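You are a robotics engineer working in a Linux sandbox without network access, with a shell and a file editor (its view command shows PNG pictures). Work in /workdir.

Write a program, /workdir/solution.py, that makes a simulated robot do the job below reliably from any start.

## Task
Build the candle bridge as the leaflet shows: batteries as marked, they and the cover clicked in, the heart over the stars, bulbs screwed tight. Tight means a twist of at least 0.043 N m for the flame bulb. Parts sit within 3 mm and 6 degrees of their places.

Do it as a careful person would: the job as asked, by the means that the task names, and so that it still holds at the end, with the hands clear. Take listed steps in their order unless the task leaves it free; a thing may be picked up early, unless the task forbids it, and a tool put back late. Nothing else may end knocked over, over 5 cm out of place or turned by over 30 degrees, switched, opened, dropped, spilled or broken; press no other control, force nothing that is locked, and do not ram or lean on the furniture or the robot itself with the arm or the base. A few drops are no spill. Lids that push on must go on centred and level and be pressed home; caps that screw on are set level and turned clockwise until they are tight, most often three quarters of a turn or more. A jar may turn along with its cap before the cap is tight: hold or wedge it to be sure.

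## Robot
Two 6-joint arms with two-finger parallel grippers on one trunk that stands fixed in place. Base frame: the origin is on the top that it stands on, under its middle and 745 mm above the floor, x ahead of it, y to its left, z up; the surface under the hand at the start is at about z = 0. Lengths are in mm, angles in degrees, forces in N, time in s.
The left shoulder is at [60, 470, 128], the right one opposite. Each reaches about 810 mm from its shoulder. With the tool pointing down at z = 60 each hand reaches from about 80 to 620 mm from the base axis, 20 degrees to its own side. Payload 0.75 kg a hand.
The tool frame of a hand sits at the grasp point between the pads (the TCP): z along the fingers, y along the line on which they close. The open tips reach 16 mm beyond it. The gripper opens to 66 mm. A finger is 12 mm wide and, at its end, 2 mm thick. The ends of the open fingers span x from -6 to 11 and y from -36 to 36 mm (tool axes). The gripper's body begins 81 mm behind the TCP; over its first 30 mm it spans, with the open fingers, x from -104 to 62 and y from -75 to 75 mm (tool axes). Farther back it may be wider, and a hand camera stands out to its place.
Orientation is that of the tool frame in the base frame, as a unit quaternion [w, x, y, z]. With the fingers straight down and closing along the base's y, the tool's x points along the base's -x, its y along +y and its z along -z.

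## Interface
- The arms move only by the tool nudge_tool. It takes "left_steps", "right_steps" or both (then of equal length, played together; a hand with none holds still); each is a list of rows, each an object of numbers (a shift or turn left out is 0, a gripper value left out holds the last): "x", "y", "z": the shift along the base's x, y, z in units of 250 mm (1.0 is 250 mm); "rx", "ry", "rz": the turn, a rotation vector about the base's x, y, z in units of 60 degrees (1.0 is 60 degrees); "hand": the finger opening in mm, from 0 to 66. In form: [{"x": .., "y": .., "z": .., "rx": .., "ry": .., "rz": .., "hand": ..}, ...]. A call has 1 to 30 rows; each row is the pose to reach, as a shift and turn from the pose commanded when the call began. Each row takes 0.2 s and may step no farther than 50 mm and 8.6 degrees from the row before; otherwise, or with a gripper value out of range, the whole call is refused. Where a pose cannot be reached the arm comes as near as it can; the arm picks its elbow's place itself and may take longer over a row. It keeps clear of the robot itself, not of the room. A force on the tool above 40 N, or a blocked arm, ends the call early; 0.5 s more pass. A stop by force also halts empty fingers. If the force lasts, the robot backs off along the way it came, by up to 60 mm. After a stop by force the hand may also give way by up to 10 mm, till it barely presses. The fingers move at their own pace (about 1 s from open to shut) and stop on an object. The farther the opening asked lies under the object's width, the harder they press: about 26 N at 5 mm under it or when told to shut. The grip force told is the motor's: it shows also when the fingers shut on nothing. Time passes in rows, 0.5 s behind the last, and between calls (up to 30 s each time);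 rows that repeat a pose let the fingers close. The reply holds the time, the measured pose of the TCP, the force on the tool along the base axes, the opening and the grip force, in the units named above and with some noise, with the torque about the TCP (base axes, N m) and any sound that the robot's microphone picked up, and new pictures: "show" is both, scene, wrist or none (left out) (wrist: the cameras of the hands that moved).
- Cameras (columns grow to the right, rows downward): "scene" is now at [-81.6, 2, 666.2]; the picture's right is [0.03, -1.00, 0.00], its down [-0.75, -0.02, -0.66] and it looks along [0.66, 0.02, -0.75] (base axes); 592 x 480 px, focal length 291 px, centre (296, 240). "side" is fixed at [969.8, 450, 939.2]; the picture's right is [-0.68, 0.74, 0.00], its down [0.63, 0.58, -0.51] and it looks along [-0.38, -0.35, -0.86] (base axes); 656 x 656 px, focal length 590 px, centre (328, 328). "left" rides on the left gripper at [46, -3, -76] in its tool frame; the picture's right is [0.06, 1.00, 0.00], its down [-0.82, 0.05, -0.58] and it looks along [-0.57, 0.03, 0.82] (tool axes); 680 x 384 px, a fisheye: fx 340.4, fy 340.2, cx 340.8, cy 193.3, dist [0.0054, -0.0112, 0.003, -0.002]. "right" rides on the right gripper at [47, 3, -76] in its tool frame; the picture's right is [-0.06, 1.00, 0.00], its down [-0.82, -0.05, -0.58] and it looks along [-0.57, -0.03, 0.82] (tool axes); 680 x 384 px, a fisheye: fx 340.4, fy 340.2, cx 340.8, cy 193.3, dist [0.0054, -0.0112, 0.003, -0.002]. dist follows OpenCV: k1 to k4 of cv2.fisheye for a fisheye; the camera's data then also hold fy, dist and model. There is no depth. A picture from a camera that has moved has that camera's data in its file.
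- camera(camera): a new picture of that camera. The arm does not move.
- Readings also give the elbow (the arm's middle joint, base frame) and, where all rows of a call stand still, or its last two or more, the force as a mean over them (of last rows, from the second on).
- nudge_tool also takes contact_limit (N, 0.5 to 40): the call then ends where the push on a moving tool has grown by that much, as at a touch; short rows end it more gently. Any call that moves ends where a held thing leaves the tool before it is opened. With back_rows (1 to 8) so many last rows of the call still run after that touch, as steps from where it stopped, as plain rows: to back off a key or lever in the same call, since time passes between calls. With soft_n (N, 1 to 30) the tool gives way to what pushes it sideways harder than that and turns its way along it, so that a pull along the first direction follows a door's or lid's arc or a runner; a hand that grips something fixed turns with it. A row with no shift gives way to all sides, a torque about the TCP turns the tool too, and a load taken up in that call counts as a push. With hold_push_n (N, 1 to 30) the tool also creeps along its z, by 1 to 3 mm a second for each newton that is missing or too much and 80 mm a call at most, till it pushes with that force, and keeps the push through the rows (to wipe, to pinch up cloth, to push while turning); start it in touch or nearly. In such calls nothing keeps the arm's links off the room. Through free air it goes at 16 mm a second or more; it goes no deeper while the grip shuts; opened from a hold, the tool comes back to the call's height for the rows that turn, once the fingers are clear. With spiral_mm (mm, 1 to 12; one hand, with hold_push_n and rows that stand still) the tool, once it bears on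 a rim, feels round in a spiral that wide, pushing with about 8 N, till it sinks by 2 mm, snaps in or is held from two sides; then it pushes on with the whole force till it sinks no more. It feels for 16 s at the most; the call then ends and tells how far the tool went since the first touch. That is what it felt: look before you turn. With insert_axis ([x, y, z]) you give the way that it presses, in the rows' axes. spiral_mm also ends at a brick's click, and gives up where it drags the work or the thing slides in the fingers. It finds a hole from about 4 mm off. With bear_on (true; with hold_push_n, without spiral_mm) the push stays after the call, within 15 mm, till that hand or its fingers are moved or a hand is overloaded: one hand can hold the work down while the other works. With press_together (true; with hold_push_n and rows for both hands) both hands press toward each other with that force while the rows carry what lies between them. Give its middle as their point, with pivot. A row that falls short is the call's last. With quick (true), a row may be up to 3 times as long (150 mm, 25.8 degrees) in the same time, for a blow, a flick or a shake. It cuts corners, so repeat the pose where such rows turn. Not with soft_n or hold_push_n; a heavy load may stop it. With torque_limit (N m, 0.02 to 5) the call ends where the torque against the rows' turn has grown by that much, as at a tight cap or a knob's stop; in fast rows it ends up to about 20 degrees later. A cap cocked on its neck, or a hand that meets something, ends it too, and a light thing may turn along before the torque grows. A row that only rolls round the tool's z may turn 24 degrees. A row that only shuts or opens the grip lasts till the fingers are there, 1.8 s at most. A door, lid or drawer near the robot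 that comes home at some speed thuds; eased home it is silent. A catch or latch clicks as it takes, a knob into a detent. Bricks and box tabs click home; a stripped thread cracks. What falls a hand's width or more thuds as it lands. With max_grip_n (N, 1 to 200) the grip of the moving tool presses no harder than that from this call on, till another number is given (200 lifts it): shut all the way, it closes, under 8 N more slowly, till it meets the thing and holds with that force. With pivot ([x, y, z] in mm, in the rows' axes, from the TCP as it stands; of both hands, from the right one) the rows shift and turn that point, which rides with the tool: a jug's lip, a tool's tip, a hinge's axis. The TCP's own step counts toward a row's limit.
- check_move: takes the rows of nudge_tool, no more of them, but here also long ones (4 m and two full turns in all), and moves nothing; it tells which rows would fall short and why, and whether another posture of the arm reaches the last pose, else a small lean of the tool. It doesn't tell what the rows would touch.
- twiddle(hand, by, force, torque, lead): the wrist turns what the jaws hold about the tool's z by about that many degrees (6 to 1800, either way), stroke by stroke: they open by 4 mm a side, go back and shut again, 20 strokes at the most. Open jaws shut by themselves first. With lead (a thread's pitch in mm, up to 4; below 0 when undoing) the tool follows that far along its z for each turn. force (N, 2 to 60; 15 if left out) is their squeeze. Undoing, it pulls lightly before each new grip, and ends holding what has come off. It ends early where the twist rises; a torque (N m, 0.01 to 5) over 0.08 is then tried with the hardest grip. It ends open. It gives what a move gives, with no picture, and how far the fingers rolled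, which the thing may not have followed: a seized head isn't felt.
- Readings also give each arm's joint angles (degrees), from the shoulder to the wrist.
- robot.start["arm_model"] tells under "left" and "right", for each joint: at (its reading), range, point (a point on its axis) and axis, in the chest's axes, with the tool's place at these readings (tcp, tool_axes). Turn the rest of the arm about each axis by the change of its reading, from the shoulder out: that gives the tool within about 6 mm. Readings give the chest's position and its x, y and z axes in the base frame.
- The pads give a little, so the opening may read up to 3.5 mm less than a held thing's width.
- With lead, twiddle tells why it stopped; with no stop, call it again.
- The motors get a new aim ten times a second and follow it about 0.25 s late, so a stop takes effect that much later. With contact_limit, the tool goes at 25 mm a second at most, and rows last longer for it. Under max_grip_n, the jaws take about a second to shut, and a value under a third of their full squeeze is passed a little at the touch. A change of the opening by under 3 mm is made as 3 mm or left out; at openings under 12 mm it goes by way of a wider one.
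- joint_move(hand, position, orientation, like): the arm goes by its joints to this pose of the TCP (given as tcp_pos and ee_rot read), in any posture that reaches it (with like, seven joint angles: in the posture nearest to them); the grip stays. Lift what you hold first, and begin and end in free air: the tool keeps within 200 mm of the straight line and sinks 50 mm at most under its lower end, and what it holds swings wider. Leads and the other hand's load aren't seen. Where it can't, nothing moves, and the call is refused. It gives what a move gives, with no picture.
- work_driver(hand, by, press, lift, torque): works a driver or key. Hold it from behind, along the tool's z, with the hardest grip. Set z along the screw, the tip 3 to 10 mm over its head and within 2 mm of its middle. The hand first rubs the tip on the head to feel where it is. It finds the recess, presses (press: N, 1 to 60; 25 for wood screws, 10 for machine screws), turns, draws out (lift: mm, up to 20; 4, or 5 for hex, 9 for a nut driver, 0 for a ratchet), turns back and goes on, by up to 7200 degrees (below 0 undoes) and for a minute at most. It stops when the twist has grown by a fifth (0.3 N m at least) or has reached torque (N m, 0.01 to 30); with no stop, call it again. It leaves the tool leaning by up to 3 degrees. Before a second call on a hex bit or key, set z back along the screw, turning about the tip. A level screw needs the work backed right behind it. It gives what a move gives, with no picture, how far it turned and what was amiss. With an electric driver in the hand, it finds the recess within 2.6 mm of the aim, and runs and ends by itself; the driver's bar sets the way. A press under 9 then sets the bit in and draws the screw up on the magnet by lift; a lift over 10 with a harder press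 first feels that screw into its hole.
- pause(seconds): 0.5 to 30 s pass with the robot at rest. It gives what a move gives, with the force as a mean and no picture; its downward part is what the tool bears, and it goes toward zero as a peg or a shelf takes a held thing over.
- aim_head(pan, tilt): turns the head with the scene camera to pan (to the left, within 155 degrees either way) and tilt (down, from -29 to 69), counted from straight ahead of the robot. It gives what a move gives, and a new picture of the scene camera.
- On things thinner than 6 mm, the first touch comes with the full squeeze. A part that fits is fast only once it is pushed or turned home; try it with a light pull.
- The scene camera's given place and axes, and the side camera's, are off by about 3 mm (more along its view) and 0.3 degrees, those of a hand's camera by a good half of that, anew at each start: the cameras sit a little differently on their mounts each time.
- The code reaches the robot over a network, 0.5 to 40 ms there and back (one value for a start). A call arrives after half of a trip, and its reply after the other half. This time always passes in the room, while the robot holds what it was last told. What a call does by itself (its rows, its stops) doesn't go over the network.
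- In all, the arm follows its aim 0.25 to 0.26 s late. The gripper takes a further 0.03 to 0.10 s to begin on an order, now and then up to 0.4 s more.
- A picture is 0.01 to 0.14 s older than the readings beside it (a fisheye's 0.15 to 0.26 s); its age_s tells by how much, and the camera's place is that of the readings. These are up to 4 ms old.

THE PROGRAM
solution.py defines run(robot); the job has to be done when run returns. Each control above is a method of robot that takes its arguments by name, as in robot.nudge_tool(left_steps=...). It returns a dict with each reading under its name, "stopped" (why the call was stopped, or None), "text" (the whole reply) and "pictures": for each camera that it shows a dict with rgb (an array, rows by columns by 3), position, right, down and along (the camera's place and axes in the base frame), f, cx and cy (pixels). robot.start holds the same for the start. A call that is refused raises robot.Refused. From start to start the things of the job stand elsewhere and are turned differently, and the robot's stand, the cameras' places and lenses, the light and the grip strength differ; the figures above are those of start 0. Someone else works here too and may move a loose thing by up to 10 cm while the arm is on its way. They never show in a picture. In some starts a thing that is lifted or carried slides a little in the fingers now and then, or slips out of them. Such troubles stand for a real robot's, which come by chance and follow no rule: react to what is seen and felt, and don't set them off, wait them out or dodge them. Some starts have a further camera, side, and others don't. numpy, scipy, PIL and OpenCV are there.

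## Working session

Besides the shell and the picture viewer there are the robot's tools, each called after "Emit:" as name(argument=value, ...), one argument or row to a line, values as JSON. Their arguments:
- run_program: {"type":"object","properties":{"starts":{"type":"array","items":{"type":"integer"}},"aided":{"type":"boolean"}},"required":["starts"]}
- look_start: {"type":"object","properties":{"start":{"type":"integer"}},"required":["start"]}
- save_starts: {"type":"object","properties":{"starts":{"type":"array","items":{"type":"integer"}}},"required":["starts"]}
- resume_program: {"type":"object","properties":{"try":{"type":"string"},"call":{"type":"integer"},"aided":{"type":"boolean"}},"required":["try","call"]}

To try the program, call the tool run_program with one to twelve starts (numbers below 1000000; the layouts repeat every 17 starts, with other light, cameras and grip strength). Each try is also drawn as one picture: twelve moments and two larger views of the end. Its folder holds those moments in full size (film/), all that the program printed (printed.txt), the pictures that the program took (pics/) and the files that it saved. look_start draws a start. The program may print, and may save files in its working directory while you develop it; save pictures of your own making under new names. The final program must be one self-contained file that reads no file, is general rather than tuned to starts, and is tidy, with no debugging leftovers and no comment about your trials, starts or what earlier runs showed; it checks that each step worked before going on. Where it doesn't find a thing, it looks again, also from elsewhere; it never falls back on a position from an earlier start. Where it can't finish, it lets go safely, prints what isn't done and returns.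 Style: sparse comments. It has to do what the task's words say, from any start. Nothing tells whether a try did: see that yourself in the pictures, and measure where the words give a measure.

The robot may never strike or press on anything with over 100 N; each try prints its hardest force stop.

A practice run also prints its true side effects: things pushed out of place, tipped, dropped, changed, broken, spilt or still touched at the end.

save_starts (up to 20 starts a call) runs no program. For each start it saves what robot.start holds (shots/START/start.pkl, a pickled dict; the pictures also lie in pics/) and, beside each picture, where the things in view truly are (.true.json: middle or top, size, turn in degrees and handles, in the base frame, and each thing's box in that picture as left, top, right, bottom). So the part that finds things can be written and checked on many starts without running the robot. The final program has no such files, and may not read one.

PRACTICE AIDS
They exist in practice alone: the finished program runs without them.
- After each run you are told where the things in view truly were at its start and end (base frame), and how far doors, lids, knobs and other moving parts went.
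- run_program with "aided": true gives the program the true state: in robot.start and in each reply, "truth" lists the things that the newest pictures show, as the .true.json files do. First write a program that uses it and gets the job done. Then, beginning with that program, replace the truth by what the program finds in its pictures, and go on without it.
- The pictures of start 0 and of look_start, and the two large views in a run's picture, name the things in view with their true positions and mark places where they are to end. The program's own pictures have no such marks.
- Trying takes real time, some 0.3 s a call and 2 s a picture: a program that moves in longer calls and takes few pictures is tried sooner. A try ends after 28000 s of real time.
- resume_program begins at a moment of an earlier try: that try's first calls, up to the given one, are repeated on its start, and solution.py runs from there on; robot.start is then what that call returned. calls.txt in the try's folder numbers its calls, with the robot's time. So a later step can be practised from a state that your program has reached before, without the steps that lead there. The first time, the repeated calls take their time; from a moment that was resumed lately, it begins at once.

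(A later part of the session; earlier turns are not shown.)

View /workdir/runs/006_start0/film.png

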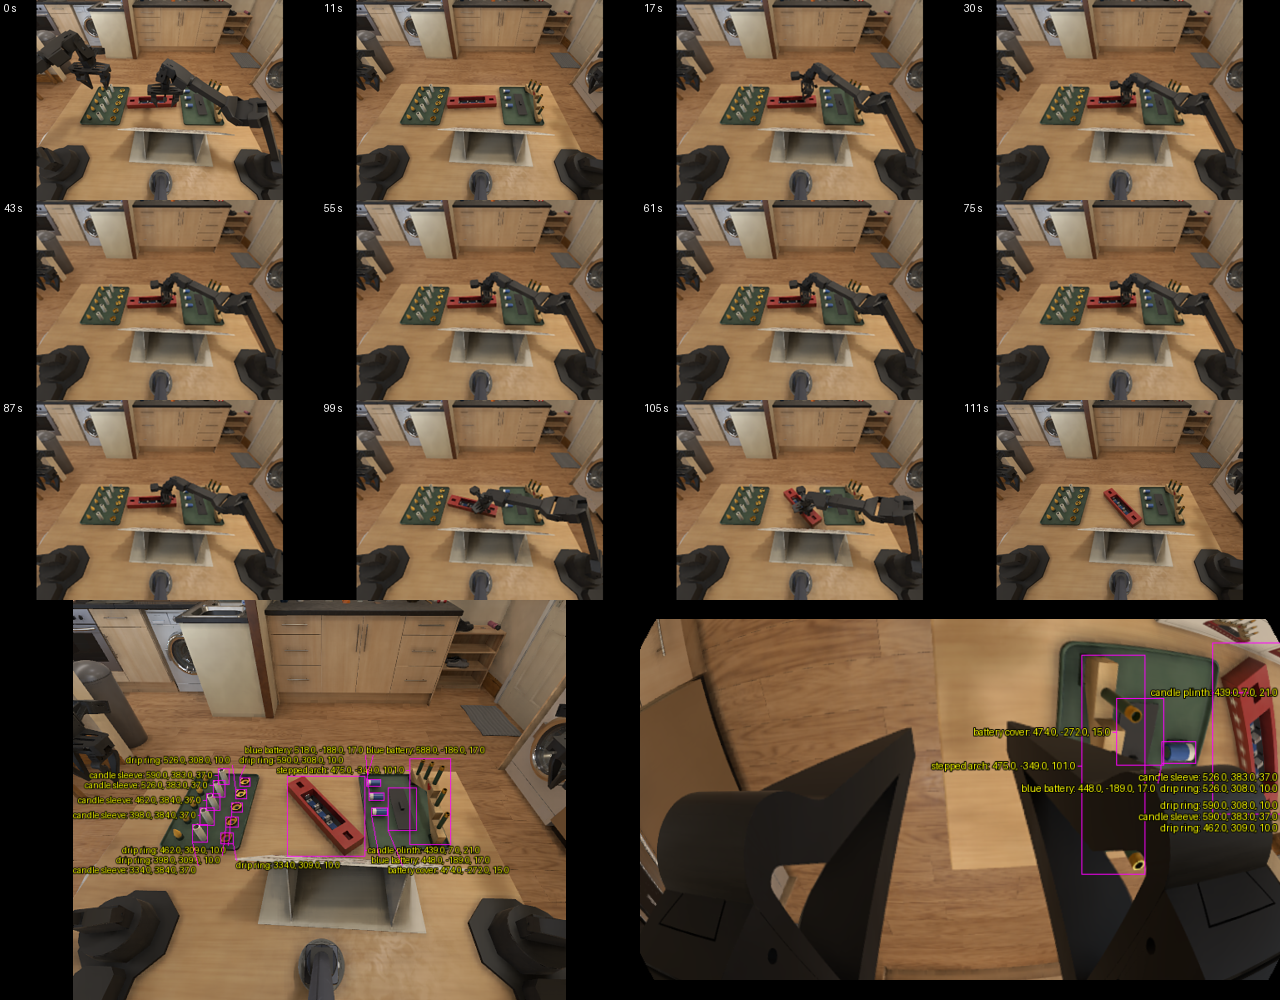

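```bash
cd /workdir; ls; wc -l src/* dev/*.py
```

```text
__pycache__
dev
pics
runs
shots
solution.py
src
start0
tmp
  103 src/10_geom.py
  266 src/20_shapes.py
  200 src/30_view.py
   30 src/35_find.py
  247 src/40_arm.py
   73 src/45_bench.py
   46 dev/base0.py
   29 dev/c1.py
   30 dev/c2.py
   47 dev/devlib.py
   28 dev/e1.py
   76 dev/e2.py
   54 dev/e3.py
   22 dev/f1.py
   35 dev/f2.py
   16 dev/f3.py
   31 dev/f4.py
   19 dev/f5.py
   48 dev/g1.py
    9 dev/g2.py
   15 dev/g3.py
   25 dev/k1.py
   41 dev/k2.py
   12 dev/leaf.py
    7 dev/lg.py
   15 dev/logger.py
   16 dev/mont.py
    6 dev/pk.py
   13 dev/s1.py
   12 dev/s2.py
   18 dev/sum.py
   10 dev/sum2.py
   13 dev/t1.py
   61 dev/tools.py
    9 dev/top.py
   63 dev/vis0.py
   26 dev/x1.py
 1771 total
```

```bash
cd /workdir; cat src/10_geom.py src/40_arm.py
```

```text
"""Builds the advent candle bridge: batteries, cover, arch, drip rings, sleeves, bulbs.

Parts are located by fitting their edges in the hand cameras. The same fits calibrate each arm, whose
readings are off by degrees. Lengths are in mm and angles in degrees; poses are 4x4 matrices.
"""
import cv2
import numpy as np
from scipy.ndimage import gaussian_filter1d, map_coordinates
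from scipy.spatial import ConvexHull
from scipy.spatial.transform import Rotation

X, Y, Z = np.eye(3)
RAD = np.pi / 180


# ---------------------------------------------------------------- geometry

def unit(v):
    return v / (np.linalg.norm(v, axis=-1, keepdims=True) + 1e-12)


def norm(v):
    return float(np.linalg.norm(v))


def wrap(angle):
    return (angle + 180) % 360 - 180


def heading(v):
    return np.degrees(np.arctan2(v[1], v[0]))


def angle_between(a, b):
    return np.degrees(np.arccos(np.clip(unit(a) @ unit(b), -1, 1)))


def at(x=0., y=0., z=0.):
    T = np.eye(4)
    T[:3, 3] = x, y, z
    return T


def turn(vector):
    T = np.eye(4)
    T[:3, :3] = cv2.Rodrigues(np.asarray(vector, float) * RAD)[0]
    return T


def flat(x, y, z, yaw):
    return at(x, y, z) @ turn(Z * yaw)


def pos(T):
    return T[:3, 3].copy()


def yaw_of(T):
    return heading(T[:3, 0])


def lean_of(T):
    return angle_between(T[:3, 2], Z)


def rotvec(T):
    return Rotation.from_matrix(T[:3, :3]).as_rotvec(degrees=True)


def inv(T):
    return np.linalg.inv(T)


def carry(T, points):
    return np.asarray(points, float) @ T[:3, :3].T + T[:3, 3]


def shifted(T, shift):
    return at(*shift) @ T


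def twisted(T, twist, about=None):
    """T turned by twist[3:] about a point (its own origin by default), then shifted by twist[:3]."""
    about = pos(T) if about is None else about
    return at(*(about + twist[:3])) @ turn(twist[3:]) @ at(*-about) @ T


def twist_between(A, B):
    return np.r_[pos(B) - pos(A), rotvec(B @ inv(A))]


def lever(r):
    """Maps a twist about a point to the same twist about the point r further on."""
    A = np.eye(6)
    A[:3, 3:] = np.cross(np.eye(3), r).T * RAD
    return A


def downward(yaw, tilt=0., toward=None):
    """Fingers down with the camera facing yaw; the tips are swung out by tilt toward a heading."""
    toward = yaw if toward is None else toward
    return turn(Z * toward) @ turn(-Y * tilt) @ turn(Z * (yaw - toward)) @ turn(Y * 180)

# ---------------------------------------------------------------- arms

UPPER, FORE, HAND, BEND, STRETCH = 305.94, 300., 199.7, 11.31, 600.
JOINT_LOW, JOINT_HIGH = np.array([-120, -70, 14, -170, 8, -171]), np.array([120, 68, 160, 170, 123, 171])
MOUNTS = {'left': at(46.6, -2.65, -76.1) @ turn([-28.06, -26.42, 83.62]),
          'right': at(46.9, 2.45, -76.3) @ turn([-26.9, -28.45, 90.22])}
WANDER = np.array([1.2, 1.2, 1.2, .3, .3, .3])
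OPEN = 66.


class Trouble(Exception):
    """A step went wrong in a way that calls for a fresh look."""


def links(q):
    """Frames at the elbow, the wrist and the grasp point, from the shoulder."""
    elbow = turn(Z * q[0]) @ turn(Y * (q[1] + BEND)) @ at(z=UPPER)
    wrist = elbow @ turn(Y * (q[2] - BEND)) @ at(z=FORE)
    return elbow, wrist, wrist @ turn(Z * q[3]) @ turn(Y * q[4]) @ turn(Z * q[5]) @ at(z=HAND)


def joints(T):
    w = carry(T, -Z * HAND)
    d = np.clip(norm(w), 100, UPPER + FORE - .01)
    shoulder = angle_between(w, Z) - np.arccos((d * d + UPPER ** 2 - FORE ** 2) / (2 * d * UPPER)) / RAD - BEND
    elbow = 180 - np.arccos((UPPER ** 2 + FORE ** 2 - d * d) / (2 * UPPER * FORE)) / RAD + BEND
    M = (turn(Z * heading(w)) @ turn(Y * (shoulder + elbow))).T @ T
    return np.array([heading(w), shoulder, elbow, heading(M[:3, 2]), angle_between(M[:3, 2], Z),
                     heading((-M[2, 0], M[2, 1]))])


def lag(q, way):
    """How far each joint's command must lead it, against weight and friction, when it moves that way."""
    out = UPPER * np.sin((q[1] + BEND) * RAD) + .5 * FORE * np.sin((q[1] + q[2]) * RAD)
    up, down = np.array([.15, -.35, .1, .15, .15, .2]), -np.array([.15, .9 + .003 * out, .85, .15, .15, .2])
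    return (up + down) / 2 + way * (up - down) / 2


def line(A, B, step=30.):
    """Poses from A to B, easing in and out."""
    w = twist_between(A, B)
    n = int(np.ceil(1.5 * max(norm(w[:3]) / step, norm(w[3:]) / min(6., step / 2), 1)))
    return [twisted(A, w * s * s * (3 - 2 * s)) for s in np.arange(1, n + 1) / n]


def hand_points(opening):
    """Points on the hull of the gripper, in the tool frame."""
    fingers = np.vstack(finger_shape(opening).corners)
    between = (fingers.reshape(-1, 2, 4, 3) * np.array([.6, .4])[:, None, None]).sum(1).reshape(-1, 3)
    rail = [(x, y, z) for x in (-45, -10, 26, 62) for y in range(-75, 76, 25) for z in (-81, -111)]
    block = [(x, y, z) for x in (-104, -85, -65) for y in (-36, -12, 12, 36) for z in (-81, -111, -150)]
    return np.vstack([fingers, between, rail, block])


class Arm:
    """One arm. Poses given to it and taken from it are true ones: it learns its own errors from its camera."""

    def __init__(self, robot, side):
        self.robot, self.side = robot, side
        start = robot.start
        self.base = at(*np.add(start['arm_model'][side]['point'][1], start['chest position']))
        # Joint offsets, the camera's place on its mount, and a twist for what these leave unexplained nearby.
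        self.errors = np.zeros(18)
        self.covariance = np.diag(np.r_[1.5, 1.2, 1.5, 3, 2.5, 2.5, 1.6, 1.6, 1.6, .15, .15, .15, WANDER] ** 2)
        self.q, self.way, self.load = None, np.zeros(6), np.zeros(6)
        self.held, self.grip = None, None
        self.mounted = False
        self.take(start)
        self.resync()

    # ---- state

    def take(self, reply):
        w, x, y, z = reply[self.side + '_ee_rot']
        T = at(*reply[self.side + '_tcp_pos'])
        T[:3, :3] = Rotation.from_quat([x, y, z, w]).as_matrix()
        self.note(T)
        self.reply, self.opening = reply, reply[self.side + '_opening']

    def note(self, reading):
        q = joints(inv(self.base) @ reading)
        if self.q is not None:
            w = twist_between(links(self.q)[2], links(q)[2])
            keep = np.r_[np.ones(12), np.full(6, np.exp(-(norm(w[:3]) + 2 * norm(w[3:])) / 400))]
            self.errors *= keep
            self.covariance *= np.outer(keep, keep)
            self.covariance[12:, 12:] += np.diag(WANDER ** 2 * (1.01 - keep[12:] ** 2))
        self.q = q

    def resync(self):
        """Infers the pose last commanded from where the joints came to rest."""
        self.load = np.zeros(6)
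        self.command = self.base @ links(self.q + lag(self.q, self.way))[2]

    def _tool(self, errors):
        return twisted(self.base @ links(self.q + errors[:6])[2], errors[12:])

    def _camera(self, errors):
        return self._tool(errors) @ twisted(MOUNTS[self.side], errors[6:12])

    @property
    def pose(self):
        return self._tool(self.errors)

    @property
    def mount(self):
        return twisted(MOUNTS[self.side], self.errors[6:12])

    def joints_for(self, T):
        return joints(inv(self.base) @ twisted(T, -self.errors[12:])) - self.errors[:6]

    def stretch(self, T):
        """The distance from shoulder to wrist, as the motors would read it, or in truth if that is more."""
        true = norm(carry(T, -Z * HAND) - pos(self.base))
        return max(true, norm(pos(links(self.joints_for(T))[1])))

    def reaches(self, T, spare=0.):
        q = self.joints_for(T)
        return self.stretch(T) <= STRETCH - spare and bool(np.all((q > JOINT_LOW) & (q < JOINT_HIGH)))

    def within(self, T, spare=6.):
        """T, drawn toward the shoulder as far as its height requires."""
        for _ in range(6):
            over = self.stretch(T) - STRETCH + spare
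            if over > 0:
                T = shifted(T, unit((pos(self.base) - carry(T, -Z * HAND)) * (1, 1, 0)) * (over + .5))
        return T

    def hull(self, T, opening=None, load=True):
        """Centres and radii of balls that stand for the arm, the gripper and what it holds."""
        elbow, wrist, _ = (self.base @ frame for frame in links(joints(inv(self.base) @ T)))
        bend = carry(elbow @ turn(-Y * BEND), -X * 60)
        chain = [pos(self.base), bend, pos(elbow), pos(wrist), carry(T, -Z * 135)]
        arm = np.vstack([np.linspace(a, b, n)[1:] for a, b, n in zip(chain, chain[1:], (7, 3, 8, 3))])
        hand = hand_points(self.opening if opening is None else opening)
        if self.held and load:
            hand = np.vstack([hand, carry(self.grip, np.vstack(self.held.shape.corners))])
        return np.vstack([arm, carry(T, hand)]), np.r_[np.full(len(arm), 38.), np.zeros(len(hand))]

    # ---- seeing

    def look(self):
        picture = self.robot.camera(camera=self.side)['pictures'][self.side]
        view = View(picture)
        view.arm, view.pose = self, self._camera(self.errors)
        view.blocker = Shape().add(finger_shape(self.opening), inv(self.mount))
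        view.slopes_of_camera = np.array([twist_between(view.pose, self._camera(self.errors + d * 1e-3)) * 1e3
                                          for d in np.eye(18)]).T
        J = view.slopes_of_camera
        view.doubt = np.linalg.cholesky(J @ self.covariance @ J.T + np.diag([.2, .2, .2, .06, .06, .06]) ** 2)
        return view

    def learn(self, fit):
        """Takes in what a fit has shown about the camera's pose."""
        view = fit.view
        after = np.linalg.inv(np.eye(len(fit.z)) + fit.information)[:6, :6]
        gain = self.covariance @ view.slopes_of_camera.T @ np.linalg.inv(view.doubt.T)
        self.errors = self.errors + gain @ fit.z[:6]
        self.covariance = self.covariance - gain @ (np.eye(6) - after) @ gain.T
        view.pose, view.doubt = self._camera(self.errors), np.zeros((6, 0))
        return view.pose @ inv(fit.camera) @ fit.pose

    def find_fingertips(self):
        """Measures where the camera sits on the hand, from the open fingers in its picture."""
        view = self.look()
        view.pose, view.blocker = self.mount, Shape()
        view.doubt = np.linalg.cholesky(self.covariance[6:12, 6:12])
        fit = Fit(view, fingertip_shape(self.opening), np.eye(4), np.zeros((6, 0)))
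        if fit.good(.75):
            view.slopes_of_camera = np.eye(18)[6:12]
            self.learn(fit)
            self.mounted = True

    # ---- moving

    def _rows(self, commands, hand):
        rows, last = [], self.command
        for command in commands:
            w = twist_between(last, command)
            n = int(np.ceil(max(norm(w[:3]) / 48, norm(w[3:]) / 8.3, 1e-6)))
            rows += [twisted(last, w * (k + 1) / n) for k in range(n)]
            last = command
        for i in range(0, len(rows), 20 if len(rows) > 30 else 30):
            part = rows[i:i + (20 if len(rows) > 30 else 30)]
            steps = [dict(zip(('x', 'y', 'z', 'rx', 'ry', 'rz'),
                              map(float, twist_between(self.command, row) / (250, 250, 250, 60, 60, 60))))
                     for row in part]
            yield part[-1], [dict(step, hand=float(hand)) for step in steps] if hand is not None else steps

    def send(self, commands, hand=None, **options):
        """Plays raw commands; tells whether they ran to their end."""
        for end, steps in self._rows(commands, hand):
            self.take(self.robot.nudge_tool(**{self.side + '_steps': steps}, **options))
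            if self.reply['stopped']:
                self.way = np.zeros(6)
                self.resync()
                return False
            self.command = end
        return True

    def play(self, path, hand=None, hold=2, **options):
        """Follows joint readings, leading each joint by its lag."""
        commands, last = [], self.q
        for q in path:
            moves = abs(q - last) > .02
            self.way, last = np.where(moves, np.sign(q - last), self.way), np.where(moves, q, last)
            commands.append(self.base @ links(q + lag(q, self.way) + self.load)[2])
        return self.send(commands + commands[-1:] * hold, hand, **options)

    def glide(self, *goals, step=30., hand=None, hold=2, **options):
        """Straight lines through the goals, with no correction: for moves that may end in touch."""
        poses = [self.pose]
        for goal in goals:
            poses += line(poses[-1], goal, step)
        return self.play([self.joints_for(T) for T in poses[1:]], hand, hold, **options)

    def go(self, *goals, step=30., hand=None):
        """The same through free air."""
        if not self.glide(*goals, step=step, hand=hand):
            raise Trouble(f'the {self.side} arm was stopped on its way')
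        self.resync()

    def settle(self, T, tolerance=.4, then=-Z, tries=4):
        """Homes in on T through free air, with the joints' play taken up for a move toward `then`."""
        goal = self.joints_for(T)
        ahead = self.joints_for(shifted(T, then * 10)) - goal
        way = np.where(abs(ahead) > .15, np.sign(ahead), np.where(self.way == 0, 1, self.way))
        for _ in range(tries):
            miss = twist_between(self.pose, T)
            if norm(miss[:3]) < tolerance and norm(miss[3:]) < .6 * tolerance and np.all(way == self.way):
                break
            back = ((goal - self.q) * way < -.02) | (way != self.way)
            start = np.where(back, goal - way * .3, self.q)
            commands = [start + lag(start, np.where(back, -way, way))] * (2 if back.any() else 0)
            commands += [q + lag(q, way) for q in (start + (goal - start) * s for s in (0, .5, .85, 1, 1, 1))]
            self.way = way
            if not self.send([self.base @ links(q)[2] for q in commands]):
                raise Trouble(f'the {self.side} arm was stopped on its way')
            self.resync()

    def slacken(self):
        """Lets the arm rest where it is, with no push."""
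        self.way, self.load = np.zeros(6), np.zeros(6)
        self.play([self.q])

    def fingers(self, opening, **options):
        self.send([self.command] * 3, opening, **options)
```

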